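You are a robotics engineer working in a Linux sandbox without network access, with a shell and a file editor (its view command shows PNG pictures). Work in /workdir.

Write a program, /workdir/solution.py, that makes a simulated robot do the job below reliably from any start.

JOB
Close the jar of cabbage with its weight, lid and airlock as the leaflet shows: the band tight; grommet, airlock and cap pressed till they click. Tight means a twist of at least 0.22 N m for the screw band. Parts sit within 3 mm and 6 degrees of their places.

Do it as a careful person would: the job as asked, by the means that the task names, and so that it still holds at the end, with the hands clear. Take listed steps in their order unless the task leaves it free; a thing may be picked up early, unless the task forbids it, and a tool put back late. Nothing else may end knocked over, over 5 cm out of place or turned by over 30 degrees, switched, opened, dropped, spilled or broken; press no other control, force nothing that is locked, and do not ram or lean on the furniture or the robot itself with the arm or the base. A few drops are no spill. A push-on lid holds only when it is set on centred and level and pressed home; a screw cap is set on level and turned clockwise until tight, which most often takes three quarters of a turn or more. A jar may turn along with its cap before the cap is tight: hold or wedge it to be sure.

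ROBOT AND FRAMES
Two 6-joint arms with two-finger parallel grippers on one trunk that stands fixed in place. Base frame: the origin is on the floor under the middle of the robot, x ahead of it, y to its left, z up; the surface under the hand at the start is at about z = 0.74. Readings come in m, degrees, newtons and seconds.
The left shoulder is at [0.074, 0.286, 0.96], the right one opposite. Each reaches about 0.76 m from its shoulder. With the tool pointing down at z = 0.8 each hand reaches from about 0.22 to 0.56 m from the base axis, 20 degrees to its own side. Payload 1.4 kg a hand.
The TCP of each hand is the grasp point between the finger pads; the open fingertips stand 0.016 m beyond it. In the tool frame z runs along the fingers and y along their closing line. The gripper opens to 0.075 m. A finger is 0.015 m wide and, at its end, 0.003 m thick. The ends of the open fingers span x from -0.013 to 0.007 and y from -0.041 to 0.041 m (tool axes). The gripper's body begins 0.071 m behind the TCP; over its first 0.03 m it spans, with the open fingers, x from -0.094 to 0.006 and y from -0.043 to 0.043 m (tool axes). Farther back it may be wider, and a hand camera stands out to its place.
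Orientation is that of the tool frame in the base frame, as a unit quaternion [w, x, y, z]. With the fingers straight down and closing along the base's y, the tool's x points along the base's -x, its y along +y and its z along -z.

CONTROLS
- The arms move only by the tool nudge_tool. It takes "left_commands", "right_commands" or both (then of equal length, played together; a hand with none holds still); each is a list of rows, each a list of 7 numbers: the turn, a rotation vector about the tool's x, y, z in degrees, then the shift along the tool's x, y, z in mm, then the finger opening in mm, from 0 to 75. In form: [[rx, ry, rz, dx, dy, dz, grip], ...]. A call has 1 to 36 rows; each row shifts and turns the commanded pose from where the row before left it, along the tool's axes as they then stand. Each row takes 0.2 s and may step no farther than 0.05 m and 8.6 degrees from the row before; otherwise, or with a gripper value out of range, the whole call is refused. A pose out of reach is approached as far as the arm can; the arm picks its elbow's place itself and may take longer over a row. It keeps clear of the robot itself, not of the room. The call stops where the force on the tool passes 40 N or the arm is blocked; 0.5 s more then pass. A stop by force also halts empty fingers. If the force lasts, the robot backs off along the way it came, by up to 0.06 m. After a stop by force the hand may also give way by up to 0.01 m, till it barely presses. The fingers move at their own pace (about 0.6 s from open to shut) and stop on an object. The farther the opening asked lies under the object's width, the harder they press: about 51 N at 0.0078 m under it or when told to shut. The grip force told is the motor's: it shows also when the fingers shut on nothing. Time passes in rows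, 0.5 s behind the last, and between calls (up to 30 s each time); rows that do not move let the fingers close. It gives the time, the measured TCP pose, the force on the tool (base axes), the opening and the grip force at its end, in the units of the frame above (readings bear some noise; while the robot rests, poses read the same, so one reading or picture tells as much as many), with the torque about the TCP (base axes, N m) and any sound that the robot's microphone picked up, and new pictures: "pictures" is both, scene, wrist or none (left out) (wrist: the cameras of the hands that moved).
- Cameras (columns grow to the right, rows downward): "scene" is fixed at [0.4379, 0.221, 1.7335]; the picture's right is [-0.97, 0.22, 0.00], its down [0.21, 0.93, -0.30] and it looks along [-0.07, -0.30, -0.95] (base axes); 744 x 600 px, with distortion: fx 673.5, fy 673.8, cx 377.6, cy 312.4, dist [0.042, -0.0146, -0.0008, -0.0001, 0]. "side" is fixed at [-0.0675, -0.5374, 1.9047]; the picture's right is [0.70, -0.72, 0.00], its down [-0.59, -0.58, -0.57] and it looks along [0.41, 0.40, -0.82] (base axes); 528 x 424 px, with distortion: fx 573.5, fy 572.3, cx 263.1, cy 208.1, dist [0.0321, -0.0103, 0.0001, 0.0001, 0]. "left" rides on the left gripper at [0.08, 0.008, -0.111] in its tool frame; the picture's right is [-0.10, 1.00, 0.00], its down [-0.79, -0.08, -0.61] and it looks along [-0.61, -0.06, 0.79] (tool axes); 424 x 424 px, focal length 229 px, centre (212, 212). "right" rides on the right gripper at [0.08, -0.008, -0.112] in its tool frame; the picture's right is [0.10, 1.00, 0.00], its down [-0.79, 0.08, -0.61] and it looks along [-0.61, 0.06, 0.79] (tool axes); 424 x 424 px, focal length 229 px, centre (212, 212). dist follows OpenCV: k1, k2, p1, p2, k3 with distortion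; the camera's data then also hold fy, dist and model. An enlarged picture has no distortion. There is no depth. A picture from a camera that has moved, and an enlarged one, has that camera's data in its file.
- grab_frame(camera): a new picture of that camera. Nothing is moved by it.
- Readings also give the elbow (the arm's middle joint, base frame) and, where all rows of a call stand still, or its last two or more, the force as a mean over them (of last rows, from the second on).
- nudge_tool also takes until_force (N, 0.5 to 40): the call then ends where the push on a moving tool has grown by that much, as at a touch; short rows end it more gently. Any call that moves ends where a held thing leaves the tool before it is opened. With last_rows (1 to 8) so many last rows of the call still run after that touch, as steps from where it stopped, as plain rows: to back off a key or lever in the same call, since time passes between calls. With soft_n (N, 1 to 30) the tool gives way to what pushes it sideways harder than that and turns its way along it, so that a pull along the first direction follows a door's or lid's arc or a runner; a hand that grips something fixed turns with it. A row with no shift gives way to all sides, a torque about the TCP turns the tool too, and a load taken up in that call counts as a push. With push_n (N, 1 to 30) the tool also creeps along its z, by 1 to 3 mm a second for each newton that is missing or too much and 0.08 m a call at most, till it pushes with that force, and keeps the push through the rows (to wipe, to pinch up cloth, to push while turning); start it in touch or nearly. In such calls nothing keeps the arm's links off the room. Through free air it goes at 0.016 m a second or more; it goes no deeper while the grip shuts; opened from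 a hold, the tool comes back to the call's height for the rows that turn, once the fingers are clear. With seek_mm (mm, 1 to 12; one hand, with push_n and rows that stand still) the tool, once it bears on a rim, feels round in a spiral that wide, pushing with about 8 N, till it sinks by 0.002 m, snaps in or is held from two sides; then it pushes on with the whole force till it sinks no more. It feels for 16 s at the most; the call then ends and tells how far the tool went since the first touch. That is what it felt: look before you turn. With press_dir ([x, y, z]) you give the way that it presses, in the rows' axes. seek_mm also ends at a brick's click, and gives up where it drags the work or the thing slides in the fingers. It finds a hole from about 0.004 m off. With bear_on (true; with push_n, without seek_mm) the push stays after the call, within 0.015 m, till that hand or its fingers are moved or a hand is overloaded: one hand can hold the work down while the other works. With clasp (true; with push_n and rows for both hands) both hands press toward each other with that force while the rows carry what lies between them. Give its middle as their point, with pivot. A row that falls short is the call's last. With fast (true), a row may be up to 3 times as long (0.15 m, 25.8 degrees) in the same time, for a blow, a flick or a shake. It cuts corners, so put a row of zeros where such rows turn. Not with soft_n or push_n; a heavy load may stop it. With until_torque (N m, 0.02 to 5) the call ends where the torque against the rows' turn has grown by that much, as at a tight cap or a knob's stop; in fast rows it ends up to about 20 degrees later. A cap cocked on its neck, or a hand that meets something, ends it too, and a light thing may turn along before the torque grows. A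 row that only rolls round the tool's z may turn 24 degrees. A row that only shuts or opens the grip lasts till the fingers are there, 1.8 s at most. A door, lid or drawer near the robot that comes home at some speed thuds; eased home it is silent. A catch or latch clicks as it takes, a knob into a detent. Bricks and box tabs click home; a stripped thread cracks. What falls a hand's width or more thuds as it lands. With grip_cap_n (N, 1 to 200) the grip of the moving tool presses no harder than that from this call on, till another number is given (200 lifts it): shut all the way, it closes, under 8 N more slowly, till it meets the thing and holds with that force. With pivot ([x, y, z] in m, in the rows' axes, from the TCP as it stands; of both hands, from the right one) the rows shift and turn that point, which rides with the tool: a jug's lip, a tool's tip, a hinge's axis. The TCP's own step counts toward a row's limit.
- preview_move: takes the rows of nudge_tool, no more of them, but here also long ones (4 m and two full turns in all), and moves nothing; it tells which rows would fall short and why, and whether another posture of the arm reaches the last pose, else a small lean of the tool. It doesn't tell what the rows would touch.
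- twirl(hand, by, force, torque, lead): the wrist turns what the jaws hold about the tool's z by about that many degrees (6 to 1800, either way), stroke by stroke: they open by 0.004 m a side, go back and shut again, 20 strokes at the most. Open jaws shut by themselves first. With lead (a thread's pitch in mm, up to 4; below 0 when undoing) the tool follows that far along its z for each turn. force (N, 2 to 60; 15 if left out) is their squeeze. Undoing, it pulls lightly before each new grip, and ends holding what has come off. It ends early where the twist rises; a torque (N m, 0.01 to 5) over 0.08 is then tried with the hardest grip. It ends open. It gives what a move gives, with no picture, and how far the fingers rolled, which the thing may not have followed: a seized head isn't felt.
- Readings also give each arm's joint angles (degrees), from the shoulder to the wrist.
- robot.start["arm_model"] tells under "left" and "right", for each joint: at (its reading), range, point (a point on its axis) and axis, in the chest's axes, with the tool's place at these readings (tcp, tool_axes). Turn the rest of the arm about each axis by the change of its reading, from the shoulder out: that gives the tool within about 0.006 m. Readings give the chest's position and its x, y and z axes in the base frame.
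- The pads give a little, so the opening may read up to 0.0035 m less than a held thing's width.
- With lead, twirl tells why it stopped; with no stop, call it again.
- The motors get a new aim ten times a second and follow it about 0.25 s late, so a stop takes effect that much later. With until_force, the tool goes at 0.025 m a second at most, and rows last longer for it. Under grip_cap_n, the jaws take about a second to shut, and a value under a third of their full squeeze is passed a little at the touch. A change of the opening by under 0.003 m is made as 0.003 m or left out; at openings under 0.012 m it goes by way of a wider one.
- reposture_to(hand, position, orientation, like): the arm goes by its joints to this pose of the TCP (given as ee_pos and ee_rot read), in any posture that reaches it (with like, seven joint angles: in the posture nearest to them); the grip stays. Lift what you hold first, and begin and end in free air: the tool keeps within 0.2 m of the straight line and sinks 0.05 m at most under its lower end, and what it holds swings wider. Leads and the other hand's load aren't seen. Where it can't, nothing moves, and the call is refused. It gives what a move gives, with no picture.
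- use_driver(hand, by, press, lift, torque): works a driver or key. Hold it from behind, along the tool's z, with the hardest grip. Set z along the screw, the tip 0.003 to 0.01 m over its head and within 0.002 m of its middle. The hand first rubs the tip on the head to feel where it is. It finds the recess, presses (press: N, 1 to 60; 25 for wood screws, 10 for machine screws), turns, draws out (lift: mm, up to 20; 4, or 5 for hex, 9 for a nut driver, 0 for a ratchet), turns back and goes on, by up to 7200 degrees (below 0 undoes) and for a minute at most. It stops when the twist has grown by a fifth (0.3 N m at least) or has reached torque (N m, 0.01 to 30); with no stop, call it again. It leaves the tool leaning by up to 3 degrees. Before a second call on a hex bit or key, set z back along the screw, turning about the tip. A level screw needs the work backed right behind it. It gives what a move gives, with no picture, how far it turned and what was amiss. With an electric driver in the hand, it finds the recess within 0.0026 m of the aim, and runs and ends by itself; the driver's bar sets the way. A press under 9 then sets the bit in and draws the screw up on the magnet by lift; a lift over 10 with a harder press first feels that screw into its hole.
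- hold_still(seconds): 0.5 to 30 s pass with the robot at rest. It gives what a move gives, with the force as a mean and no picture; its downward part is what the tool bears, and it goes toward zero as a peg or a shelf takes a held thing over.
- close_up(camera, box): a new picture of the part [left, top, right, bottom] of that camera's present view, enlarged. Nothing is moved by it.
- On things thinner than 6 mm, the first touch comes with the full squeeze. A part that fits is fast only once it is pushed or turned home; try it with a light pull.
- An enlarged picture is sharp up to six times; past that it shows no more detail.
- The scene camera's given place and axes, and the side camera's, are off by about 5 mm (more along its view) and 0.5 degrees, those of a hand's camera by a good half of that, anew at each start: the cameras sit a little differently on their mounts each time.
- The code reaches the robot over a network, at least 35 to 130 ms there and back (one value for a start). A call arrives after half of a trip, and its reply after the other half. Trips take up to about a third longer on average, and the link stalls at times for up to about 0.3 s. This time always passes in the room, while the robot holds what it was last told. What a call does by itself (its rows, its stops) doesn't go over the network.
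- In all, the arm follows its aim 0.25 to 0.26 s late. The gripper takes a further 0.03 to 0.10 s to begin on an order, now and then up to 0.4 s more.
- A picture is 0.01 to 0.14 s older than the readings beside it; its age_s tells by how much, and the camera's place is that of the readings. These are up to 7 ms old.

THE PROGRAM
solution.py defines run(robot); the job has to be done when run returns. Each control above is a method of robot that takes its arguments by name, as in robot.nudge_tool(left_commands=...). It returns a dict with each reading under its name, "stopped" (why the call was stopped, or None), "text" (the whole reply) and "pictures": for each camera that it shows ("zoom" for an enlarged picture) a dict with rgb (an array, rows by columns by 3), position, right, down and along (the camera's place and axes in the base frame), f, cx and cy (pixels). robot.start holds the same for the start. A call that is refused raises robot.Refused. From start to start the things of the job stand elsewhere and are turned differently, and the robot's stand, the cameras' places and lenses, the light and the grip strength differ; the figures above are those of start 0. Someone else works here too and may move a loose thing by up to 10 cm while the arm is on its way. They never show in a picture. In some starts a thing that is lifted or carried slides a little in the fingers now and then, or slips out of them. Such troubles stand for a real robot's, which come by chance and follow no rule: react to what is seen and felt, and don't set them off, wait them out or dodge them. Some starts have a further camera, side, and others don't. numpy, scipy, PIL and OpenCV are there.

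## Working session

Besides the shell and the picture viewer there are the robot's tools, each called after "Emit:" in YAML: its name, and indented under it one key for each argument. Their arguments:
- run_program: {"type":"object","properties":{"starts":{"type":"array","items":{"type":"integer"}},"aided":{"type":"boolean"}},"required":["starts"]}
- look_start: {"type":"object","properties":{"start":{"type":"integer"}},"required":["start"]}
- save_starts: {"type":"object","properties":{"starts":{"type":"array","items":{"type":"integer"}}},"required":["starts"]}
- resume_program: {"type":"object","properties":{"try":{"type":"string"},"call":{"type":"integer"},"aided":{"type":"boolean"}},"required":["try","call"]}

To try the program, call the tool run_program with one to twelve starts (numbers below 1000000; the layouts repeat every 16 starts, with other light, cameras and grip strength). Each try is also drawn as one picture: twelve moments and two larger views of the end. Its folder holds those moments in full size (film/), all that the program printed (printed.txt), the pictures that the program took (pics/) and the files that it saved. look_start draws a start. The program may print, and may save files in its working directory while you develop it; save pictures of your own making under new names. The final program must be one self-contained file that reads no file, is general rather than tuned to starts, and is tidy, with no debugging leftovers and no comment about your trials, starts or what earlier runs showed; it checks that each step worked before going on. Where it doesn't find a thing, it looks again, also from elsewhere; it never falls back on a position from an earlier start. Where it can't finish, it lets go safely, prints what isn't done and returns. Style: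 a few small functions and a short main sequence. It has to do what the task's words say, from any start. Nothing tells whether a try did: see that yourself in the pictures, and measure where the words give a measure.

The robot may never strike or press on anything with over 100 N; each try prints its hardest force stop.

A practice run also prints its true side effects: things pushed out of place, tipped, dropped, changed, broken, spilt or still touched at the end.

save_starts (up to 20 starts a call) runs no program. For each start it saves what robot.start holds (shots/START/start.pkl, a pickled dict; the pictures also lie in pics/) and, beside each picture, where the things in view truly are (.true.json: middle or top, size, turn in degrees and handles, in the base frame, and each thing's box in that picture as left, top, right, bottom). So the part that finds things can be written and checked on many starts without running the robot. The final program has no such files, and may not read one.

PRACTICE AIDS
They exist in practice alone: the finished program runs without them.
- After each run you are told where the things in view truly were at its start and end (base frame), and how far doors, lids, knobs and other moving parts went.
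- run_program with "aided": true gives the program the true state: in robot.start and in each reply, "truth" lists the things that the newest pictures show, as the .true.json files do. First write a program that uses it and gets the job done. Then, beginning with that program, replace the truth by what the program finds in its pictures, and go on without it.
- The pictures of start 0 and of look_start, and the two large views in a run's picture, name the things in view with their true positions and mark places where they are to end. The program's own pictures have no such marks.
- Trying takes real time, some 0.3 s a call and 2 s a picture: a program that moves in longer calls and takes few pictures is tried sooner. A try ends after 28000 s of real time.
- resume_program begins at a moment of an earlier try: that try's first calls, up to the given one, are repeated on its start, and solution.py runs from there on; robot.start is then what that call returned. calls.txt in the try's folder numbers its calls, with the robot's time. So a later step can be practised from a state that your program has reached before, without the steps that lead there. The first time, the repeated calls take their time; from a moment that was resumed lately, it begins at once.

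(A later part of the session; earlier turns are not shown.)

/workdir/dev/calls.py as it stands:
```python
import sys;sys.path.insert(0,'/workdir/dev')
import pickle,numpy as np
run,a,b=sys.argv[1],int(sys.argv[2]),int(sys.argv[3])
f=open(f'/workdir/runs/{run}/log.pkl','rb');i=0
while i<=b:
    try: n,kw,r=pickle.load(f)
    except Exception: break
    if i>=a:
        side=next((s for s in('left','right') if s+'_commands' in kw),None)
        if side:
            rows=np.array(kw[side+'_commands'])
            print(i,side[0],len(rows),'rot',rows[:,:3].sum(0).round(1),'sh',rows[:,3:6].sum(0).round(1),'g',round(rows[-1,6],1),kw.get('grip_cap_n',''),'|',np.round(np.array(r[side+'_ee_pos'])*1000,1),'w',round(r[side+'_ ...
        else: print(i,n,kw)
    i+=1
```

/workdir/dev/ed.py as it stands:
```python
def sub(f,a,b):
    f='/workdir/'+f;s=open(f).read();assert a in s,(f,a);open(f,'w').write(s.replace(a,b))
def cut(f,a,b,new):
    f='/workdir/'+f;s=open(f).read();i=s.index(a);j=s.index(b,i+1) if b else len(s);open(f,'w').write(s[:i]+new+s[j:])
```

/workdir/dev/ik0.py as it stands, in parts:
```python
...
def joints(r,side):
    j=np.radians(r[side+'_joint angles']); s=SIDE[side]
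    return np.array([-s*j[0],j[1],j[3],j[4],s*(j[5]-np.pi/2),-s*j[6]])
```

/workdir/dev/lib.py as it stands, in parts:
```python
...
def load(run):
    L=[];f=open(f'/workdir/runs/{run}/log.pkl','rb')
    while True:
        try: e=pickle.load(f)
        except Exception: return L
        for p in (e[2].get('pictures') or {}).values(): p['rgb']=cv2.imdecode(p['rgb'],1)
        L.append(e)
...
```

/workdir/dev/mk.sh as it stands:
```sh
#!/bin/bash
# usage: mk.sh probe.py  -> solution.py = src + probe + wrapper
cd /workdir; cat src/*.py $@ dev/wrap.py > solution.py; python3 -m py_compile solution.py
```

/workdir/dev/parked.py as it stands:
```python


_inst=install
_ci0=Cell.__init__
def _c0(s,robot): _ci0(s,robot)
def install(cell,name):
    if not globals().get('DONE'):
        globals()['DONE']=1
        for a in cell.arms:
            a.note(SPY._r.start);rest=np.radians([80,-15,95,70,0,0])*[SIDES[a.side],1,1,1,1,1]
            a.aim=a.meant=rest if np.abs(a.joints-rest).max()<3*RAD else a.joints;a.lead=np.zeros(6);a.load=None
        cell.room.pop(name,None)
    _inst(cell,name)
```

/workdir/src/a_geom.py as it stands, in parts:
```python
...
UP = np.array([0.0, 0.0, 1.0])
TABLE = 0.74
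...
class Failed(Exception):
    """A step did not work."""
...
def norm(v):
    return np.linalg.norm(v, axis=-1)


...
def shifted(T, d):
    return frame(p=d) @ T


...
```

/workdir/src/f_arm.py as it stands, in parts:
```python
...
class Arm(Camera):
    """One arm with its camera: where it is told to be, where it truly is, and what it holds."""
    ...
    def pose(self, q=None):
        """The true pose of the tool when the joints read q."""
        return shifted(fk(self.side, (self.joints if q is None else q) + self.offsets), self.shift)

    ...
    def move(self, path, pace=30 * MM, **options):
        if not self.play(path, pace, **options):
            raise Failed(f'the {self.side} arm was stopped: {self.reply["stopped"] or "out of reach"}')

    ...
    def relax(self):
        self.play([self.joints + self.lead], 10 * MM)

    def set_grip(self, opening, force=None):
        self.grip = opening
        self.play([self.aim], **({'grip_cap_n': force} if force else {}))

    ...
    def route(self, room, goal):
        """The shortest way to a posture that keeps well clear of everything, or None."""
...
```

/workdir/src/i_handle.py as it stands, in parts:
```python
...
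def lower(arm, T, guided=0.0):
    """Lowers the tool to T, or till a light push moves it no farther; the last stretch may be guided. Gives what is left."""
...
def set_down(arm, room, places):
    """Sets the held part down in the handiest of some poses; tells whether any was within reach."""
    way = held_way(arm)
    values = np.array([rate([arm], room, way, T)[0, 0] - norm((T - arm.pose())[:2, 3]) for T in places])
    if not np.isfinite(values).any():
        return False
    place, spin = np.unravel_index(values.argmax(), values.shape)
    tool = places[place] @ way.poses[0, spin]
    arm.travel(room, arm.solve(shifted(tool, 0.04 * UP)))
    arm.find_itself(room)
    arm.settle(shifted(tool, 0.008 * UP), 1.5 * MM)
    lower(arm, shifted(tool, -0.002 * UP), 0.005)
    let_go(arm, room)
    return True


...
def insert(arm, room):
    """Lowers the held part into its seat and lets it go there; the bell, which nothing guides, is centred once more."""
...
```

```bash
cd /workdir && python3 - <<'E'
import sys; sys.path.insert(0,'dev')
from ed import *
sub('src/i_handle.py',"""    lower(arm, shifted(tool, -0.002 * UP), 0.005)
""","""    lower(arm, shifted(tool, -0.002 * UP), 0.005)
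    arm.relax()
""")
E
echo "062_start163 cap" > dev/resume.txt; dev/mk.sh dev/parked.py
```

```text
(no output)
```

Emit:
resume_program:
  try: "062_start163"
  call: 968
  aided: true

```text
start 163: the program ran to its end; ended at 1644 s after 153 calls; force stops 0; side effects: none; picture: runs/064_start163/film.png
truly, at the start (base frame, m): fermenting jar middle [0.417, -0.059, 0.821], turned 156.0 degrees; clay weight middle [0.401, 0.056, 0.768], turned -164.0 degrees; sealing ring middle [0.425, 0.173, 0.762], turned -88.0 degrees; pierced lid middle [0.336, 0.078, 0.766], turned -88.0 degrees; float bell middle [0.511, -0.255, 0.756], turned -114.0 degrees; screw band middle [0.309, 0.223, 0.762], turned 56.0 degrees; rubber grommet middle [0.412, -0.177, 0.748], turned 91.0 degrees; airlock body middle [0.535, -0.396, 0.757], turned 15.0 degrees; airlock cap middle [0.355, -0.312, 0.759], turned -153.0 degrees; airlock board middle [0.43, -0.26, 0.749], turned -90.0 degrees; lid board middle [0.381, 0.126, 0.749], turned -88.0 degrees
truly, at the end (base frame, m): fermenting jar middle [0.415, -0.058, 0.821], turned 147.0 degrees; clay weight middle [0.415, -0.059, 0.888], turned 173.0 degrees; sealing ring middle [0.416, -0.058, 0.901], turned -121.0 degrees; pierced lid middle [0.416, -0.058, 0.909], turned -111.0 degrees; float bell middle [0.415, -0.057, 0.955], turned -78.0 degrees; screw band middle [0.415, -0.058, 0.9], turned 113.0 degrees; rubber grommet middle [0.416, -0.058, 0.918], turned -25.0 degrees; airlock body middle [0.416, -0.058, 0.949], turned 140.0 degrees; airlock cap middle [0.416, -0.058, 0.984], turned -61.0 degrees
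```

```bash
cd /workdir && grep -v 'register\|measure\|jar 0\|recognise' runs/064_start163/out.txt | cut -c1-170 | head -50
```

```text
===== cap 922 cpu 1
cap: the cap is not seen on the jar
  [940] located cap [ -21.9 -319.7   -0.4] t180 TRUE [ -23. -321.   -0.] t180
  [940] plan right lean 144 w 41.0 [ -0.57  -5.41 -15.68] value -0.47 (array([ 0.4 , -0.4 ,  0.76]), array([ 0.71, -0.71, -0.07]))
  [943] aim cap 0.92 [ -20.4 -320.3    1.3] t180 TRUE [ -23. -321.   -0.] t180
  [950] took cap width 40.1 11.9
  [963] lowered, left 4.4 [ 0.2 -0.5  4.4 -0.2 -0.8 -0.1]
  [977] located cap [ -31.4 -360.6   14.2] t90 TRUE [ -33. -362.   15.] t90
  [977] plan right lean 72 w 41.0 [-5.11  5.67  0.83] value 1.8 None
  [980] aim cap 0.8 [ -28.9 -361.8   15.6] t90 TRUE [ -33. -362.   15.] t90
  [991] took cap width 40.3 14.2
  [1009] lowered, left -0.9 [ 1.1 -1.1 -0.9 -0.1 -0.1  0. ]
  [1014] INSPECT cap [ 0.2 67.4  0.3] TRUE [  1.   0. 239.] t0
  [1014] pressing right lean 18 most 34
  [1050] lowered, left 8.6 [-1.1 -0.3  8.6 -0.2  0.   0.1]
  [1059]  snap
  [1072] INSPECT cap [ 0.4 65.9  0.9] TRUE [  1.   0. 238.] t0
the jar is closed
calls 1075 cpu 48
```

```bash
cd /workdir && rm -f dev/resume.txt && cat > dev/drop.py <<'E'


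DROPPED=set();_tr0=Arm.travel
def _travel(s,room,*goals):
    if s.load and s.load.name not in DROPPED:
        name=s.load.name;DROPPED.add(name);rng=np.random.default_rng(int(abs(s.joints.sum())*1e6))
        if rng.random()<(.3 if name in('weight','lid','band') else .65):
            way=next(filter(None,(s.route(room,g) for g in goals)),None)
            if way is not None:
                way=[s.joints,*way]
                pts=np.concatenate([np.linspace(a,b,2+int(norm((s.pose(a)-s.pose(b))[:3,3])/.02))[1:] for a,b in zip(way,way[1:])])
                s.lead=np.zeros(6);s.move(pts[:max(1,int(len(pts)*rng.uniform(.2,.95)))]);s.set_grip(min(s.load.opening+.005,.075))
                raise Failed(f'DROP at {np.round(s.tip-room["jar"][:3,3]*[1,1,0]-TABLE*UP,3)}')
    _tr0(s,room,*goals)
Arm.travel=_travel
E
mkdir -p bak/src_065 && cp src/*.py bak/src_065/ && dev/mk.sh dev/drop.py && echo built
```

```text
built
```

Emit:
run_program:
  starts: [171,172,173,174,175,176,177,178]
  aided: true

```text
start 171: the program ran to its end; ended at 2192 s after 1376 calls; force stops 0; side effects: none; picture: runs/065_start171/film.png
truly, at the start (base frame, m): fermenting jar middle [0.44, 0.082, 0.821], turned 120.0 degrees; clay weight middle [0.503, 0.226, 0.768], turned -53.0 degrees; sealing ring middle [0.525, 0.319, 0.762], turned -178.0 degrees; pierced lid middle [0.408, 0.265, 0.766], turned 63.0 degrees; float bell middle [0.506, -0.042, 0.774], turned -164.0 degrees; screw band middle [0.413, 0.415, 0.763], turned 8.0 degrees; rubber grommet middle [0.42, -0.081, 0.758], turned -76.0 degrees; airlock body middle [0.507, -0.133, 0.781], turned -76.0 degrees; airlock cap middle [0.437, -0.151, 0.764], turned -76.0 degrees; lid board middle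 [0.458, 0.31, 0.749], turned -113.0 degrees; airlock board middle [0.463, -0.107, 0.749], turned -76.0 degrees
truly, at the end (base frame, m): fermenting jar middle [0.44, 0.082, 0.821], turned 110.0 degrees; clay weight middle [0.44, 0.082, 0.888], turned -86.0 degrees; sealing ring middle [0.44, 0.082, 0.901], turned 136.0 degrees; pierced lid middle [0.44, 0.082, 0.909], turned -47.0 degrees; float bell middle [0.441, 0.083, 0.955], turned -141.0 degrees; screw band middle [0.44, 0.082, 0.9], turned 126.0 degrees; rubber grommet middle [0.44, 0.082, 0.918], turned -107.0 degrees; airlock body middle [0.44, 0.082, 0.949], turned 142.0 degrees; airlock cap middle [0.44, 0.082, 0.984], turned -103.0 degrees

start 172: the program ran to its end; ended at 2897 s after 1571 calls; force stops 0; side effects: none; picture: runs/065_start172/film.png
truly, at the start (base frame, m): fermenting jar middle [0.438, -0.021, 0.821], turned -20.0 degrees; clay weight middle [0.487, 0.099, 0.768], turned 41.0 degrees; sealing ring middle [0.567, 0.173, 0.762], turned -41.0 degrees; pierced lid middle [0.415, 0.177, 0.766], turned -109.0 degrees; float bell middle [0.538, -0.185, 0.774], turned -157.0 degrees; screw band middle [0.473, 0.289, 0.764], turned -15.0 degrees; rubber grommet middle [0.397, -0.156, 0.748], turned 71.0 degrees; airlock body middle [0.6, -0.325, 0.757], turned 48.0 degrees; airlock cap middle [0.45, -0.21, 0.764], turned 83.0 degrees; airlock board middle [0.48, -0.21, 0.749], turned -90.0 degrees; lid board middle [0.493, 0.178, 0.749], turned -118.0 degrees
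truly, at the end (base frame, m): fermenting jar middle [0.438, -0.019, 0.821], turned -28.0 degrees; clay weight middle [0.438, -0.02, 0.888], turned -158.0 degrees; sealing ring middle [0.438, -0.02, 0.901], turned -63.0 degrees; pierced lid middle [0.439, -0.02, 0.909], turned -128.0 degrees; float bell middle [0.44, -0.02, 0.955], turned -123.0 degrees; screw band middle [0.438, -0.019, 0.9], turned 126.0 degrees; rubber grommet middle [0.439, -0.02, 0.918], turned 0.0 degrees; airlock body middle [0.439, -0.02, 0.949], turned 16.0 degrees; airlock cap middle [0.439, -0.02, 0.984], turned 107.0 degrees

start 173: the program ran to its end; ended at 6648 s after 2801 calls; force stops 1, the hardest at 40 N; side effects: none; picture: runs/065_start173/film.png
truly, at the start (base frame, m): fermenting jar middle [0.568, -0.128, 0.821], turned -14.0 degrees; clay weight middle [0.61, 0.067, 0.768], turned 160.0 degrees; sealing ring middle [0.54, 0.174, 0.762], turned 158.0 degrees; pierced lid middle [0.468, 0.041, 0.766], turned 166.0 degrees; float bell middle [0.562, -0.24, 0.774], turned 83.0 degrees; screw band middle [0.438, 0.148, 0.768], turned 118.0 degrees; rubber grommet middle [0.497, -0.275, 0.758], turned -88.0 degrees; airlock body middle [0.593, -0.445, 0.757], turned -167.0 degrees; airlock cap middle [0.512, -0.328, 0.764], turned -137.0 degrees; airlock board middle [0.534, -0.309, 0.749], turned -88.0 degrees
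truly, at the end (base frame, m): fermenting jar middle [0.569, -0.127, 0.821], turned -21.0 degrees; clay weight middle [0.569, -0.128, 0.888], turned 138.0 degrees; sealing ring middle [0.645, -0.112, 0.744], turned 92.0 degrees; pierced lid middle [0.569, -0.128, 0.905], turned -129.0 degrees; float bell middle [0.559, -0.24, 0.774], turned 84.0 degrees; screw band middle [0.569, -0.127, 0.9], turned -128.0 degrees; rubber grommet middle [0.569, -0.128, 0.914], turned -52.0 degrees; airlock body middle [0.593, -0.445, 0.757], turned -167.0 degrees; airlock cap middle [0.51, -0.328, 0.764], turned -136.0 degrees
truly, parts that move: pizza box right front ear turns from 90 (shut) to 0 (open) degrees: -0 at the start, -0 to -0 on the way, -0 at the end; pizza box right side turns from 90 (shut) to 0 (open) degrees: 0 at the start, 0 to 0 on the way, 0 at the end; pizza box right back ear turns from 90 (shut) to 0 (open) degrees: 0 at the start, 0 to 0 on the way, 0 at the end

start 174: the program ran to its end; ended at 2168 s after 856 calls; force stops 0; side effects: none; picture: runs/065_start174/film.png
truly, at the start (base frame, m): fermenting jar middle [0.488, -0.047, 0.821], turned -85.0 degrees; clay weight middle [0.55, 0.105, 0.761], turned -115.0 degrees; sealing ring middle [0.505, 0.195, 0.762], turned -137.0 degrees; pierced lid middle [0.394, 0.086, 0.766], turned -108.0 degrees; float bell middle [0.368, -0.197, 0.751], turned 103.0 degrees; screw band middle [0.343, 0.243, 0.762], turned 32.0 degrees; rubber grommet middle [0.577, -0.244, 0.748], turned -64.0 degrees; airlock body middle [0.506, -0.244, 0.781], turned -91.0 degrees; airlock cap middle [0.443, -0.265, 0.764], turned -147.0 degrees; airlock board middle [0.47, -0.208,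 0.749], turned -91.0 degrees; lid board middle [0.445, 0.177, 0.749], turned -72.0 degrees
truly, at the end (base frame, m): fermenting jar middle [0.488, -0.047, 0.821], turned -85.0 degrees; clay weight middle [0.488, -0.049, 0.888], turned -55.0 degrees; sealing ring middle [0.455, 0.184, 0.762], turned -44.0 degrees; pierced lid middle [0.411, 0.084, 0.766], turned -109.0 degrees; float bell middle [0.368, -0.197, 0.751], turned 103.0 degrees; screw band middle [0.347, 0.245, 0.76], turned 40.0 degrees; rubber grommet middle [0.577, -0.244, 0.748], turned -64.0 degrees; airlock body middle [0.506, -0.244, 0.781], turned -91.0 degrees; airlock cap middle [0.443, -0.265, 0.764], turned -147.0 degrees

start 175: the program ran to its end; ended at 3606 s after 1739 calls; force stops 1, the hardest at 50 N; side effects: none; picture: runs/065_start175/film.png
truly, at the start (base frame, m): fermenting jar middle [0.426, -0.081, 0.821], turned -82.0 degrees; clay weight middle [0.476, 0.055, 0.761], turned 19.0 degrees; sealing ring middle [0.44, 0.172, 0.762], turned -78.0 degrees; pierced lid middle [0.347, 0.063, 0.766], turned 138.0 degrees; float bell middle [0.263, -0.205, 0.756], turned -144.0 degrees; screw band middle [0.31, 0.21, 0.761], turned -141.0 degrees; rubber grommet middle [0.312, -0.229, 0.758], turned -82.0 degrees; airlock body middle [0.394, -0.29, 0.781], turned -82.0 degrees; airlock cap middle [0.331, -0.284, 0.764], turned -29.0 degrees; airlock board middle [0.353, -0.26, 0.749], turned -82.0 degrees; lid board middle [0.42, 0.146, 0.749], turned -78.0 degrees; airlock leaflet middle [0.697, -0.101, 0.873], turned -76.0 degrees
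truly, at the end (base frame, m): fermenting jar middle [0.426, -0.082, 0.821], turned -90.0 degrees; clay weight middle [0.425, -0.081, 0.888], turned -52.0 degrees; sealing ring middle [0.426, -0.082, 0.901], turned -119.0 degrees; pierced lid middle [0.426, -0.082, 0.909], turned 83.0 degrees; float bell middle [0.212, -0.28, 0.751], turned -8.0 degrees; screw band middle [0.426, -0.082, 0.9], turned -62.0 degrees; rubber grommet middle [0.426, -0.082, 0.918], turned -28.0 degrees; airlock body middle [0.426, -0.082, 0.949], turned -25.0 degrees; airlock cap middle [0.426, -0.082, 0.984], turned -137.0 degrees

start 176: the program ran to its end; ended at 1572 s after 925 calls; force stops 0; side effects: none; picture: runs/065_start176/film.png
truly, at the start (base frame, m): fermenting jar middle [0.416, -0.057, 0.821], turned -108.0 degrees; clay weight middle [0.484, 0.08, 0.768], turned -101.0 degrees; sealing ring middle [0.527, 0.19, 0.762], turned 180.0 degrees; pierced lid middle [0.34, 0.094, 0.761], turned 22.0 degrees; float bell middle [0.511, -0.32, 0.756], turned -43.0 degrees; screw band middle [0.383, 0.229, 0.763], turned -133.0 degrees; rubber grommet middle [0.512, -0.262, 0.748], turned -57.0 degrees; airlock body middle [0.459, -0.158, 0.757], turned 87.0 degrees; airlock cap middle [0.352, -0.287, 0.758], turned -79.0 degrees; airlock board middle [0.43, -0.26, 0.749], turned -90.0 degrees; lid board middle [0.448, 0.134, 0.749], turned -101.0 degrees
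truly, at the end (base frame, m): fermenting jar middle [0.415, -0.057, 0.821], turned -113.0 degrees; clay weight middle [0.415, -0.057, 0.888], turned -131.0 degrees; sealing ring middle [0.415, -0.056, 0.901], turned 160.0 degrees; pierced lid middle [0.414, -0.057, 0.909], turned -54.0 degrees; float bell middle [0.511, -0.32, 0.756], turned -43.0 degrees; screw band middle [0.415, -0.057, 0.9], turned 17.0 degrees; rubber grommet middle [0.512, -0.262, 0.748], turned -57.0 degrees; airlock body middle [0.459, -0.158, 0.757], turned 87.0 degrees; airlock cap middle [0.352, -0.287, 0.758], turned -79.0 degrees

start 177: the program ran to its end; ended at 1895 s after 1101 calls; force stops 0; side effects: none; picture: runs/065_start177/film.png
truly, at the start (base frame, m): fermenting jar middle [0.504, -0.053, 0.821], turned 105.0 degrees; clay weight middle [0.495, 0.127, 0.768], turned 137.0 degrees; sealing ring middle [0.544, 0.21, 0.762], turned -87.0 degrees; pierced lid middle [0.394, 0.104, 0.753], turned 167.0 degrees; float bell middle [0.483, -0.145, 0.774], turned 42.0 degrees; screw band middle [0.437, 0.228, 0.768], turned -44.0 degrees; rubber grommet middle [0.389, -0.178, 0.75], turned -91.0 degrees; airlock body middle [0.571, -0.247, 0.757], turned 3.0 degrees; airlock cap middle [0.444, -0.246, 0.764], turned -90.0 degrees; airlock board middle [0.48, -0.21, 0.749], turned -90.0 degrees; lid board middle [0.5, 0.162, 0.749], turned -87.0 degrees
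truly, at the end (base frame, m): fermenting jar middle [0.505, -0.053, 0.821], turned 101.0 degrees; clay weight middle [0.506, -0.052, 0.888], turned 121.0 degrees; sealing ring middle [0.505, -0.053, 0.901], turned -116.0 degrees; pierced lid middle [0.505, -0.054, 0.909], turned 128.0 degrees; float bell middle [0.504, -0.054, 0.955], turned -19.0 degrees; screw band middle [0.505, -0.053, 0.9], turned 102.0 degrees; rubber grommet middle [0.505, -0.054, 0.918], turned 11.0 degrees; airlock body middle [0.505, -0.054, 0.949], turned -170.0 degrees; airlock cap middle [0.505, -0.054, 0.984], turned -63.0 degrees

start 178: the program ran to its end; ended at 2195 s after 1438 calls; force stops 0; side effects: kraut bell is still touched; picture: runs/065_start178/film.png
truly, at the start (base frame, m): fermenting jar middle [0.453, -0.108, 0.821], turned -89.0 degrees; clay weight middle [0.51, 0.065, 0.768], turned -31.0 degrees; sealing ring middle [0.483, 0.199, 0.762], turned -89.0 degrees; pierced lid middle [0.411, 0.071, 0.766], turned 32.0 degrees; float bell middle [0.423, -0.174, 0.751], turned 180.0 degrees; screw band middle [0.376, 0.155, 0.768], turned 89.0 degrees; rubber grommet middle [0.349, -0.221, 0.748], turned 137.0 degrees; airlock body middle [0.505, -0.376, 0.757], turned -99.0 degrees; airlock cap middle [0.367, -0.327, 0.757], turned 32.0 degrees; airlock board middle [0.43, -0.26, 0.749], turned -90.0 degrees; lid board middle [0.438, 0.152, 0.749], turned -89.0 degrees
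truly, at the end (base frame, m): fermenting jar middle [0.448, -0.229, 0.804], turned -175.0 degrees; clay weight middle [0.454, -0.296, 0.803], turned -175.0 degrees; sealing ring middle [0.456, -0.309, 0.804], turned -175.0 degrees; pierced lid middle [0.456, -0.316, 0.804], turned 5.0 degrees; float bell middle [0.317, -0.428, 0.976], turned 167.0 degrees; screw band middle [0.455, -0.308, 0.804], turned -175.0 degrees; rubber grommet middle [0.457, -0.325, 0.804], turned 5.0 degrees; airlock body middle [0.46, -0.356, 0.804], turned -175.0 degrees; airlock cap middle [0.367, -0.327, 0.758], turned 29.0 degrees; airlock board middle [0.43, -0.261, 0.749], turned -90.0 degrees
truly, parts that move: pizza box right side turns from 90 (shut) to 0 (open) degrees: 0 at the start, 0 to 0 on the way, 0 at the end; pizza box right back ear turns from 90 (shut) to 0 (open) degrees: 0 at the start, 0 to 0 on the way, 0 at the end; pizza box right front ear turns from 90 (shut) to 0 (open) degrees: -0 at the start, -0 to -0 on the way, -0 at the end
```

```bash
cd /workdir; for d in runs/065_*; do echo "## $d"; grep -v '^  \[' $d/out.txt | sed -e 's/===== \([a-z]*\) \([0-9]*\) cpu.*/[\1 \2]/' -e 's/; the commanded pose.*//' | cut -c1-90 | awk '{k=$0; sub(/^[a-z]*: /,"",k); if(c[$0]++<2) printf "%s | ",k}' | cut -c1-900; echo; grep -E 'STOPPED' $d/out.txt | cut -c1-120 | head -4; done
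```

```text
## runs/065_start171
[weight 48] | [ring 118] | [lid 184] | DROP at [-0.01  0.04  0.2 ] | the lid is not seen on the jar | [band 351] | DROP at [0.01 0.25 0.1 ] | the band is not seen on the jar | [grommet 593] | DROP at [-0.01 -0.1   0.16] | the grommet is not seen on the jar | [body 818] | DROP at [ 0.01 -0.03  0.25] | the body is not seen on the jar | [bell 1055] | [cap 1220] | DROP at [-0.   -0.08  0.28] | the cap is not seen on the jar | the jar is closed | calls 1376 cpu 423 | 

## runs/065_start172
[weight 58] | DROP at [0.04 0.09 0.16] | the weight is not seen on the jar | [ring 290] | DROP at [0.11 0.16 0.08] | the ring is not seen on the jar | the ring does not go in | the right arm has no clear way | [lid 534] | [band 588] | DROP at [0.04 0.27 0.07] | the band is not seen on the jar | [grommet 889] | DROP at [-0.03 -0.1   0.14] | the grommet is not seen on the jar | [body 1125] | DROP at [ 0.03 -0.35  0.05] | the body is not seen on the jar | [bell 1294] | DROP at [ 0.07 -0.09  0.23] | no hand gets at the bell | the fingers did not get the bell | the bell is not seen on the jar | [cap 1454] | the jar is closed | calls 1571 cpu 614 | 

## runs/065_start173
[weight 49] | [ring 126] | the jar is not seen where it was | the ring is not seen on the jar | the ring was not found | the jar is not seen where it was | the ring was not found | the ring is not seen on the jar | no hand gets at the ring | no hand gets at the ring | [lid 932] | DROP at [-0.02  0.12  0.17] | the lid is not seen on the jar | the lid is not seen in the fingers | [band 1192] | [grommet 1460] | the grommet is not seen on the jar | the grommet is not seen on the jar | the grommet was not found | the grommet was not found | no hand gets at the grommet | no hand gets at the grommet | the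 grommet could not be put in place; not done: grommet, body, bell, cap | calls 2801 cpu 1941 | 

  [207] STOPPED: stopped in row 1 (right hand): the force on the tool passed its limit at 40 N (the readings are from af
## runs/065_start174
[weight 44] | DROP at [0.04 0.12 0.13] | the fingers did not get the weight | the weight is not seen on the jar | [ring 177] | DROP at [0.01 0.04 0.19] | the ring is not seen on the jar | the ring is not where it was | the ring is not where it was | the ring could not be put in place; not done: ring, lid, band, grommet, body, bell, cap | calls 856 cpu 1076 | 

## runs/065_start175
[weight 44] | DROP at [ 0.06 -0.2   0.31] | the weight is not seen on the jar | [ring 221] | DROP at [0.02 0.2  0.1 ] | the ring is not seen on the jar | [lid 360] | DROP at [-0.04  0.07  0.2 ] | the lid is not seen on the jar | [band 485] | [grommet 688] | DROP at [-0.07 -0.11  0.14] | the grommet is not seen on the jar | [body 896] | the body is not seen on the jar | DROP at [-0.01 -0.16  0.14] | the body is not seen on the jar | [bell 1081] | DROP at [-0.09 -0.09  0.21] | the bell is not seen on the jar | the bell was not found | the bell is not seen on the jar | the bell was not found | no hand gets at the bell | no hand gets at the bell | [cap 1591] | DROP at [-0.04 -0.08  0.29] | the cap is not seen on the jar | the jar is closed | calls 1739 cpu 701 | 

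  [1151] STOPPED: stopped in row 1 (right hand): the force on the tool passed its limit at 50 N (the readings are from a
## runs/065_start176
[weight 61] | [ring 114] | DROP at [0.09 0.16 0.12] | the jar is not seen where it was | [lid 317] | DROP at [-0.04  0.05  0.21] | the lid is not seen on the jar | [band 517] | DROP at [0.04 0.2  0.1 ] | the band is not seen on the jar | [grommet 804] | the right arm has no clear way | the right arm has no clear way | the grommet could not be put in place; not done: grommet, body, bell, cap | calls 925 cpu 322 | 

## runs/065_start177
[weight 44] | [ring 129] | [lid 187] | [band 254] | [grommet 456] | DROP at [-0.14 -0.11  0.03] | the grommet is not seen on the jar | [body 591] | DROP at [-0.02 -0.2   0.24] | the body is not seen on the jar | [bell 823] | DROP at [-0.01 -0.06  0.29] | the bell is not seen on the jar | [cap 982] | the jar is closed | calls 1101 cpu 357 | 

## runs/065_start178
[weight 50] | DROP at [0.02 0.05 0.2 ] | the weight is not seen on the jar | [ring 154] | DROP at [0.04 0.18 0.14] | the ring is not seen on the jar | [lid 260] | [band 342] | [grommet 563] | DROP at [-0.07 -0.08  0.17] | the grommet is not seen on the jar | [body 758] | DROP at [ 0.05 -0.27  0.04] | the body is not seen on the jar | [bell 957] | DROP at [-0.05 -0.12  0.08] | no hand gets at the bell | the bell is not seen on the jar | the bell is not seen in the fingers | the jar is not seen where it was | the jar was not found | the jar was not found | the jar is not seen where it was | the bell could not be put in place; not done: bell, cap | the jar was not found | calls 1438 cpu 480 | 

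  [585] STOPPED: stopped in row 1 (right hand): the held thing left the tool; the commanded pose is now the measured one
```

```bash
cd /workdir && sed -n '/===== ring/,/===== lid/p' runs/065_start173/out.txt | cut -c1-150 | head -48; echo ...; sed -n '/===== ring/,/===== lid/p' runs/065_start173/out.txt | cut -c1-150 | tail -9
```

```text
===== ring 126 cpu 47
  [131] jar 0.56 [-0.05 -0.11] [0.568, -0.128, 0.821] -14.0 0
  [137] recognise ring 2 sh 0.86 ev 5.2 riv 1.9 t0 [0.54 0.17]
  [137] located ring [-28.1 302.6  18.6] t0 TRUE [-28. 302.  18.] t0
  [137] plan right lean 48 w 7.0 [-21.34   9.92  14.51] value 1.32 None
  [143] aim ring 0.89 [-28.3 304.5  19.5] t1 TRUE [-28. 302.  18.] t0
  [153] took ring width 6.1 16.1
  [155] register right 0.54 [-3.3  0.7  1.5] elbow 96
  [158] register right 0.55 [-0. -0. -0.] elbow 96
  [159] register left 0.63 [-3.3 -0.4 -0.5] elbow 71
  [159]   measure ring [0.79, 0.71] moved [-0.8  0.5  1.8 -3.2  0.7] at [ -6.4   1.8 172.2] t4 TRUE [ -6.   2. 172.] t4
  [171] register right 0.55 [ 0.5 -0.8  0.2] elbow 99
  [172] register left 0.63 [ 0.  -0.4 -0. ] elbow 71
  [172]   measure ring [0.78, 0.79] moved [-0.2 -0.1 -0.   0.3  0. ] at [  0.7  -1.3 166.5] t1 TRUE [  1.  -1. 166.] t1
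  [174] register right 0.55 [ 0.2 -0.5  0. ] elbow 99
  [175] register left 0.63 [-0.   0.  -0.1] elbow 71
  [175]   measure ring [0.76, 0.8] moved [ 0.   0.  -0.   0.1  0. ] at [  0.8  -1.4 166.6] t1 TRUE [  1.  -2. 166.] t1
  [177] register right 0.55 [ 0.2 -0.2  0. ] elbow 99
  [178] register left 0.62 [0.  0.  0.5] elbow 71
  [178]   measure ring [0.77, 0.8] moved [ 0.  0. -0.  0.  0.] at [  0.6  -0.9 166.6] t0 TRUE [  1.  -1. 166.] t1
  [189] register right 0.55 [-0.6  1.8  0.1] elbow 99
  [190] register left 0.62 [-0.  -0.2 -0.1] elbow 71
  [190]   measure ring [0.76, 0.81] moved [-0.1 -0.  -0.1  0.2  0.1] at [ -0.7   1.3 166.7] t0 TRUE [ -1.   1. 166.] t0
  [194] register right 0.55 [-0.   0.7  0. ] elbow 99
  [195] register left 0.63 [-0.  -0.1  0.1] elbow 71
  [195]   measure ring [0.78, 0.79] moved [-0.1 -0.   0.   0.1  0.1] at [  0.7   0.2 166.9] t0 TRUE [  1.   0. 166.] t1
  [198] register right 0.55 [-0.1 -0.9  0.1] elbow 99
  [199] register left 0.61 [0.1 0.  0. ] elbow 71
  [199]   measure ring [0.78, 0.79] moved [ 0.3  0.1 -0.1  0.   0. ] at [  0.4  -1.3 166.2] t0 TRUE [  1.  -2. 166.] t0
  [205] lowered, left 0.9 [-0.2  0.4  0.9 -0.  -0.1  0.3]
  [207] STOPPED: stopped in row 1 (right hand): the force on the tool passed its limit at 40 N (the readings are from after the stop); the commanded p
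  [208]  thud
  [209] register left 0.41 [ 0.3 -1.2 -1.3] elbow 71
ring: the jar is not seen where it was
  [218] jar 0.52 [-0.02 -0.07] [0.568, -0.128, 0.821] -14.0 0
  [223] register left 0.42 [-1.1  1.7  0.4] elbow 73
  [224] register right 0.39 [-2.1 -6.   2.5] elbow 95
  [224]   measure ring [0.51, 0.55] moved [-1.5  0.3 -7.8 -2.1  1.6] at [ -1.5   0.3 149.7] t3 TRUE [77. 16. -0.] t180
ring: the ring is not seen on the jar
  [231] recognise ring 1 sh 0.49 ev 1.0 riv 0.9 t0 [ 0.65 -0.12]
  [232] recognise ring 1 sh 0.47 ev 1.0 riv 0.2 t171 [ 0.65 -0.12]
  [233] recognise ring 1 sh 0.33 ev 0.1 riv -0.2 t98 [ 0.45 -0.01]
  [234] recognise ring 1 sh 0.48 ev 0.3 riv 0.3 t83 [0.41 0.1 ]
  [235] recognise ring 1 sh 0.28 ev -0.2 riv -0.4 t16 [ 0.52 -0.34]
  [241] recognise ring 2 sh 0.18 ev -0.3 riv -0.4 t82 [0.43 0.06]
  [244] recognise ring 1 sh 0.58 ev 1.6 riv 1.1 t180 [ 0.65 -0.11]
  [245] recognise ring 1 sh 0.46 ev 0.2 riv 0.1 t60 [ 0.55 -0.4 ]
  [246] recognise ring 1 sh 0.47 ev 0.2 riv 0.1 t119 [ 0.51 -0.4 ]
...
  [913] recognise ring 2 sh 0.43 ev -0.8 riv -1.0 t48 [0.44 0.06]
  [920] recognise ring 2 sh 0.39 ev -0.7 riv -0.9 t38 [ 0.47 -0.01]
ring: the ring was not found
  [925] jar 0.52 [ 0.02 -0.01] [0.568, -0.128, 0.821] -14.0 0
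  [931] register left 0.37 [-16.4   7.2  14.3] elbow 102
  [932] register right 0.39 [-4.   0.4  9.2] elbow 48
  [932]   measure ring [0.51, 0.57] moved [ 0.2  0.4  0.1 -1.7  1.5] at [  0.2   0.4 157.6] t2 TRUE [77. 16. -0.] t180
  [932] INSPECT ring [  0.5 157.1   2.3] TRUE [77. 16. -0.] t180
===== lid 932 cpu 789
```

```bash
cd /workdir && sed -n '/===== bell/,$p' runs/065_start178/out.txt | grep -v 'recognise\|jar 0' | cut -c1-150 | head -60
```

```text
===== bell 957 cpu 277
  [972] located bell [-28.3 -66.1  -5. ] t89 TRUE [-29. -67.  -5.] t89
  [972] plan right lean -96 w 22.0 [ -4.21 -12.94   7.3 ] value -0.61 (array([ 0.44, -0.4 ,  0.75]), array([-0.71, -0.71,  0.  ]))
  [975] aim bell 0.88 [-28.  -65.8  -6.1] t88 TRUE [-29. -67.  -5.] t89
  [989] took bell width 20.5 13.2
bell: DROP at [-0.05 -0.12  0.08]
  [1000] register left 0.69 [-0.2  1.4  0.2] elbow 93
  [1001] register right 0.65 [-6.2 -1.2 -2.1] elbow 122
  [1001]   measure bell [0.61, 0.42] moved [-4.9  1.2 17.1 -3.8 -2.7] at [ -4.    1.5 216.9] t5 TRUE [ -40. -122.   12.] t90
  [1001] INSPECT bell [ 5.  44.1  4.7] TRUE [ -40. -122.   12.] t90
  [1001] NO PLAN
bell: no hand gets at the bell
  [1012] register left 0.65 [-1.1 -0.2  0.9] elbow 60
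  [1013] register right 0.6 [-0.4  1.3  1.6] elbow 96
  [1013]   measure bell [0.33, 0.57] moved [-2.6  8.5  6.6  2.5 -0.9] at [ -1.8   8.7 206.4] t3 TRUE [ -40. -122.   12.] t90
bell: the bell is not seen on the jar
  [1024] located bell [ -38.9 -121.4   12.7] t89 TRUE [ -40. -122.   12.] t90
  [1024] plan right lean -36 w 22.0 [ 6.04 -2.69  7.75] value 0.72 (array([ 0.44, -0.4 ,  0.76]), array([0., 0., 1.]))
  [1027] aim bell 0.83 [ -36.5 -121.7   13.5] t90 TRUE [ -40. -122.   12.] t90
  [1039] took bell width 21.3 8.2
  [1054] lowered, left -0.9 [-1.7  1.1 -0.9  0.4  0.7  0.1]
  [1065] located bell [ -16.4 -301.9   -0.2] t0 TRUE [ -18. -303.    0.] t0
  [1065] plan right lean 24 w 22.0 [-2.44  0.   23.8 ] value 1.75 None
  [1068] aim bell 0.93 [ -14.9 -302.1   -2.5] t0 TRUE [ -18. -303.    0.] t0
  [1087] took bell width 20.5 13.5
  [1089] register right 0.75 [-9.4 -2.1  0.3] elbow 55
  [1092] register right 0.77 [ 0.6 -0.1 -0.2] elbow 55
  [1093] register left 0.76 [1.  1.  0.1] elbow 84
  [1093]   measure body [0.71, 0.73] moved [ 0.  -0.   0.  -0.   0.2] at [  0.9   0.2 172.9] t0 TRUE [  1.   1. 172.] t0
  [1093]   measure bell [0.75, 0.7] moved [-1.8 -0.5  1.2 -1.4  1.3] at [-13.8  -2.9 262.9] t2 TRUE [-14.  -3. 262.] t1
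  [1103] register right 0.75 [0.3 0.4 0.4] elbow 57
  [1104] register left 0.75 [-0.2  0.3  0.3] elbow 84
  [1104]   measure body [0.67, 0.72] moved [0.  0.  0.  0.  0.1] at [  0.9   0.2 172.9] t0 TRUE [  1.   1. 172.] t0
  [1104]   measure bell [0.76, 0.67] moved [ 0.  -0.1 -0.1  0.2  0. ] at [  0.6  -0.2 252.3] t0 TRUE [  1.   0. 251.] t2
  [1118] lowered, left 2.5 [ 7.6  3.6  2.5  0.4 -1.   0. ]
  [1130] register right 0.68 [2.9 2.4 0.8] elbow 65
  [1131] register left 0.68 [ 1.1 -0.1 -0.1] elbow 84
  [1131]   measure body [0.63, 0.73] moved [-0.  -0.   0.1 -0.2 -0.2] at [  0.8   0.2 173. ] t0 TRUE [  0.   0. 172.] t0
  [1131]   measure bell [0.82, 0.62] moved [ -9.1  -4.1   5.1 -17.4  39.4] at [  4.8   1.8 236.6] t41 TRUE [  4.   2. 235.] t41
  [1143] register right 0.55 [ 7.7  3.3 -3.4] elbow 129
  [1144] register left 0.42 [ 6.8  4.1 -1.5] elbow 84
  [1144]   measure body [0.53, 0.69] moved [-0.2 -0.1 -0.   0.6 -1. ] at [  0.7   0.1 172.9] t1 TRUE [ -4.  -3. 174.] t3
  [1144]   measure bell [0.51, 0.4] moved [-2.6 -0.3 -0.6  7.   6.7] at [  8.7   4.1 229.7] t9 TRUE [ -2.  -2. 237.] t39
  [1156] register right 0.54 [ 6.3  3.8 -1.4] elbow 133
  [1157] register left 0.36 [ 5.1  1.2 -2.5] elbow 84
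  [1157]   measure body [0.63, 0.55] moved [-1.7 -1.1 -0.2  0.6 -0.8] at [ -1.   -1.  172.7] t2 TRUE [ -7.  -6. 175.] t5
  [1157]   measure bell [0.46, 0.21] moved [-2.  -0.2 -0.2 -4.4  9.1] at [  5.5   3.1 229.6] t9 TRUE [ -7.  -5. 238.] t38
  [1158] register right 0.57 [-0.   0.1 -0.1] elbow 133
  [1159] register left 0.46 [0.2 0.1 0.1] elbow 84
  [1159]   measure body [0.68, 0.81] moved [-0.   0.1 -0.1  0.6 -1.1] at [ -1.   -0.9 172.6] t3 TRUE [ -7.  -5. 175.] t4
  [1159]   measure bell [0.54, 0.2] moved [-0.9  0.2  5.8 -0.3  7. ] at [  6.6   3.5 235.6] t6 TRUE [ -7.  -4. 238.] t38
bell: the bell is not seen in the fingers
bell: the jar is not seen where it was
bell: the jar was not found
bell: the jar was not found
  [1223] lowered, left -3.3 [ 0.6  0.7 -3.3 -0.2 -0.3 -0. ]
  [1244] located bell [ 60.  -81.   -4.4] t89 TRUE [ -11. -166.   -5.] t90
  [1244] plan right lean 72 w 22.0 [-1.1  10.43 18.31] value 0.75 None
  [1247] aim bell 0.5 [ 60.1 -80.1  -6.6] t89 TRUE [ -11. -166.   -5.] t90
  [1261] took bell width 21.0 10.2
```

```bash
cd /workdir && python3 dev/calls.py 065_start173 200 208 | cut -c1-175; echo; awk '$1>=1104 && $1<=1119' runs/065_start178/bear.txt | cut -c1-120; echo; sed -n '/===== ring/,$p' runs/065_start174/out.txt | grep -v 'register\|measure\|jar 0' | cut -c1-170 | head -24; echo; sed -n '/===== grommet/,$p' runs/065_start176/out.txt | cut -c1-170 | head -12
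```

```text
200 r 1 rot [ 0. -0. -0.] sh [3.4 0.6 2.8] g 2.0  | [ 553.4 -108.9  925.6] w 6.1 16.0 [-1.4, -0.5, 0.9]  
201 r 1 rot [ 0.  -0.   0.1] sh [ 1.6 -0.1  1.2] g 2.0  | [ 554.  -109.3  924.8] w 6.1 16.1 [0.1, 0.7, 1.4]  
202 r 1 rot [-0.   1.6  0.3] sh [9.8 0.2 1.5] g 2.0  | [ 554.  -109.   923.5] w 6.1 16.1 [-1.2, 0.1, 4.6]  
203 r 1 rot [0. 0. 0.] sh [0.4 0.  0.2] g 2.0  | [ 553.9 -108.9  923.4] w 6.1 16.1 [-1.2, 0.5, 3.5]  
204 r 1 rot [0.  1.6 0.2] sh [ 9.  -0.1  1.1] g 2.0  | [ 553.3 -109.3  921.9] w 6.1 16.5 [-1.6, -0.2, 3.7]  
205 r 1 rot [ 0.  -1.6 -0.2] sh [-9.3  0.3 -1.7] g 2.0  | [ 553.1 -108.5  922.3] w 6.1 16.3 [-0.3, 0.4, 1.5]  
206 r 1 rot [-0. -0. -0.] sh [ 0.  0. -0.] g 17.0  | [ 550.3 -110.3  915.6] w 17.0 0.1 [-1.5, -1.7, 0.1]  
207 r 1 rot [-0.1 -0.7 -0.5] sh [-2.  -0.4  0.1] g 17.0  | [ 556.3 -107.7  927.4] w 17.0 0.2 [0.4, -0.6, 0.1] stopped in row 1 (right hand): the force on the tool passed its l
208 r 8 rot [ 0.  0. -0.] sh [ -1.6  -0.9 -60. ] g 17.0  | [ 513.  -127.9  953.9] w 17.0 0.1 [2.4, 0.0, 0.3]  thud

1105 lower 0 True [-0.9 -0.  22.9  0.2 -0.1  0.2] [2.2, 1.9, 1.4] [-0.01, -0.03, 0.01] 20.5 
1106 lower 1 True [-1.7 -0.2 22.   0.1  0.1 -0.1] [-1.1, -0.3, -0.5] [0.06, -0.02, 0.0] 20.5 
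1107 lower 2 True [-2.5 -0.7 21.6  0.   0.5 -0.2] [0.9, 0.1, 1.3] [0.05, -0.01, -0.01] 20.5 
1108 lower 3 True [-2.1 -1.4 20.7 -0.1  0.6 -0.2] [-0.1, -0.2, -0.4] [-0.03, 0.0, 0.02] 20.5 
1109 lower 4 True [-2.4 -0.8 17.3 -0.3  0.9 -0.3] [-1.1, 0.2, 0.7] [-0.04, 0.01, 0.0] 20.5 
1110 lower 4 True [-2.1 -0.9 17.2 -0.3  0.9 -0.3] [-0.1, 0.6, 2.8] [-0.02, 0.02, 0.01] 20.5 
1111 lower 5 True [ 1.4 -0.5 15.1 -0.1  0.2 -0.1] [2.0, 0.6, 3.9] [-0.07, 0.07, -0.03] 20.8 
1112 lower 5 True [ 3.1  0.6 13.8  0.  -0.1 -0.1] [0.9, 1.8, 2.7] [-0.03, 0.04, 0.04] 20.5 
1113 lower 5 True [ 6.3  2.2 10.7  0.4 -0.7 -0.1] [2.0, 0.3, 3.5] [-0.01, -0.01, -0.01] 20.5 
1114 lower 5 True [ 7.3  3.8  8.4  0.4 -1.1  0. ] [1.5, 0.0, 2.5] [0.03, -0.01, -0.01] 20.5 
1115 lower 5 True [ 9.   3.7  6.5  0.5 -1.3 -0.1] [4.3, 1.7, 4.1] [-0.01, 0.03, -0.01] 20.5 
1116 lower 5 True [ 8.3  3.1  2.2  0.4 -1.1  0. ] [2.3, 1.0, 1.5] [0.06, -0.06, 0.03] 20.8 
1117 lower 5 True [ 9.6  4.   2.   0.5 -1.4 -0.1] [3.5, 1.4, 3.2] [0.0, 0.0, 0.04] 20.8 
1118 lower 3.0 True [ 7.6  3.6  2.5  0.4 -1.   0. ] [3.6, 1.8, 1.4] [-0.03, -0.01, 0.01] 20.8 

===== ring 177 cpu 59
  [186] recognise ring 2 sh 0.85 ev 5.1 riv 1.4 t0 [0.5 0.2]
  [186] located ring [ 17.1 243.8  19.1] t0 TRUE [ 17. 243.  18.] t0
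  [186] plan left lean 30 w 7.0 [ 1.35 22.72 16.14] value 1.52 None
  [189] aim ring 0.87 [ 17.1 243.1  18.5] t0 TRUE [ 17. 243.  18.] t0
  [199] took ring width 6.8 26.4
  [201]  thud
ring: DROP at [0.01 0.04 0.19]
ring: the ring is not seen on the jar
  [219] recognise ring 1 sh 0.57 ev 1.5 riv 1.3 t0 [0.52 0.19]
  [220] recognise ring 1 sh 0.34 ev 0.3 riv 0.1 t180 [0.52 0.19]
  [221] recognise ring 1 sh 0.44 ev 0.3 riv -0.1 t97 [ 0.39 -0.23]
  [226] recognise ring 2 sh 0.61 ev 3.0 riv 2.0 t180 [0.52 0.19]
  [229] recognise ring 3 sh 0.64 ev 4.6 riv 2.3 t180 [0.52 0.19]
  [229] located ring [ 36.7 230.5  18.5] t180 TRUE [ 36. 230.  18.] t180
  [229] plan left lean -126 w 5.0 [ -8.47  21.04 -11.47] value -1.42 (array([0.44, 0.2 , 0.81]), array([ 0.  , -0.94,  0.34]))
  [232] aim ring 0.76 [ 36.5 231.   18. ] t180 TRUE [ 36. 230.  18.] t180
  [243] took ring width 1.9 12.1
  [251] lowered, left -1.2 [ 0.1  0.6 -1.2  0.3 -0.1  0.1]
  [262] recognise ring 2 sh 0.22 ev -1.0 riv -1.1 t35 [0.4 0.2]
  [265] recognise ring 1 sh 0.67 ev 1.8 riv 1.0 t0 [0.4 0.2]
  [266] recognise ring 1 sh 0.38 ev 0.1 riv -0.1 t94 [0.35 0.19]
  [270] recognise ring 2 sh 0.60 ev 2.8 riv 2.4 t180 [0.4 0.2]
  [273] recognise ring 3 sh 0.60 ev 4.5 riv 3.0 t180 [0.4 0.2]

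===== grommet 804 cpu 299
  [808] jar 0.7 [-1.29  0.68] [0.415, -0.057, 0.821] -113.0 0
  [814] recognise grommet 2 sh 0.31 ev -0.8 riv -0.8 t114 [ 0.23 -0.07]
  [818] recognise grommet 1 sh 0.38 ev 0.3 riv 0.2 t63 [0.64 0.08]
  [819] recognise grommet 1 sh 0.87 ev 2.3 riv 1.2 t0 [ 0.51 -0.27]
grommet: the right arm has no clear way
  [823] jar 0.7 [ 0. -0.] [0.415, -0.057, 0.821] -113.0 0
grommet: the right arm has no clear way
  [828] jar 0.7 [-0.   -0.01] [0.415, -0.057, 0.821] -113.0 0
grommet: the right arm has no clear way
  [834] jar 0.7 [0. 0.] [0.415, -0.057, 0.821] -113.0 0
grommet: the right arm has no clear way
```

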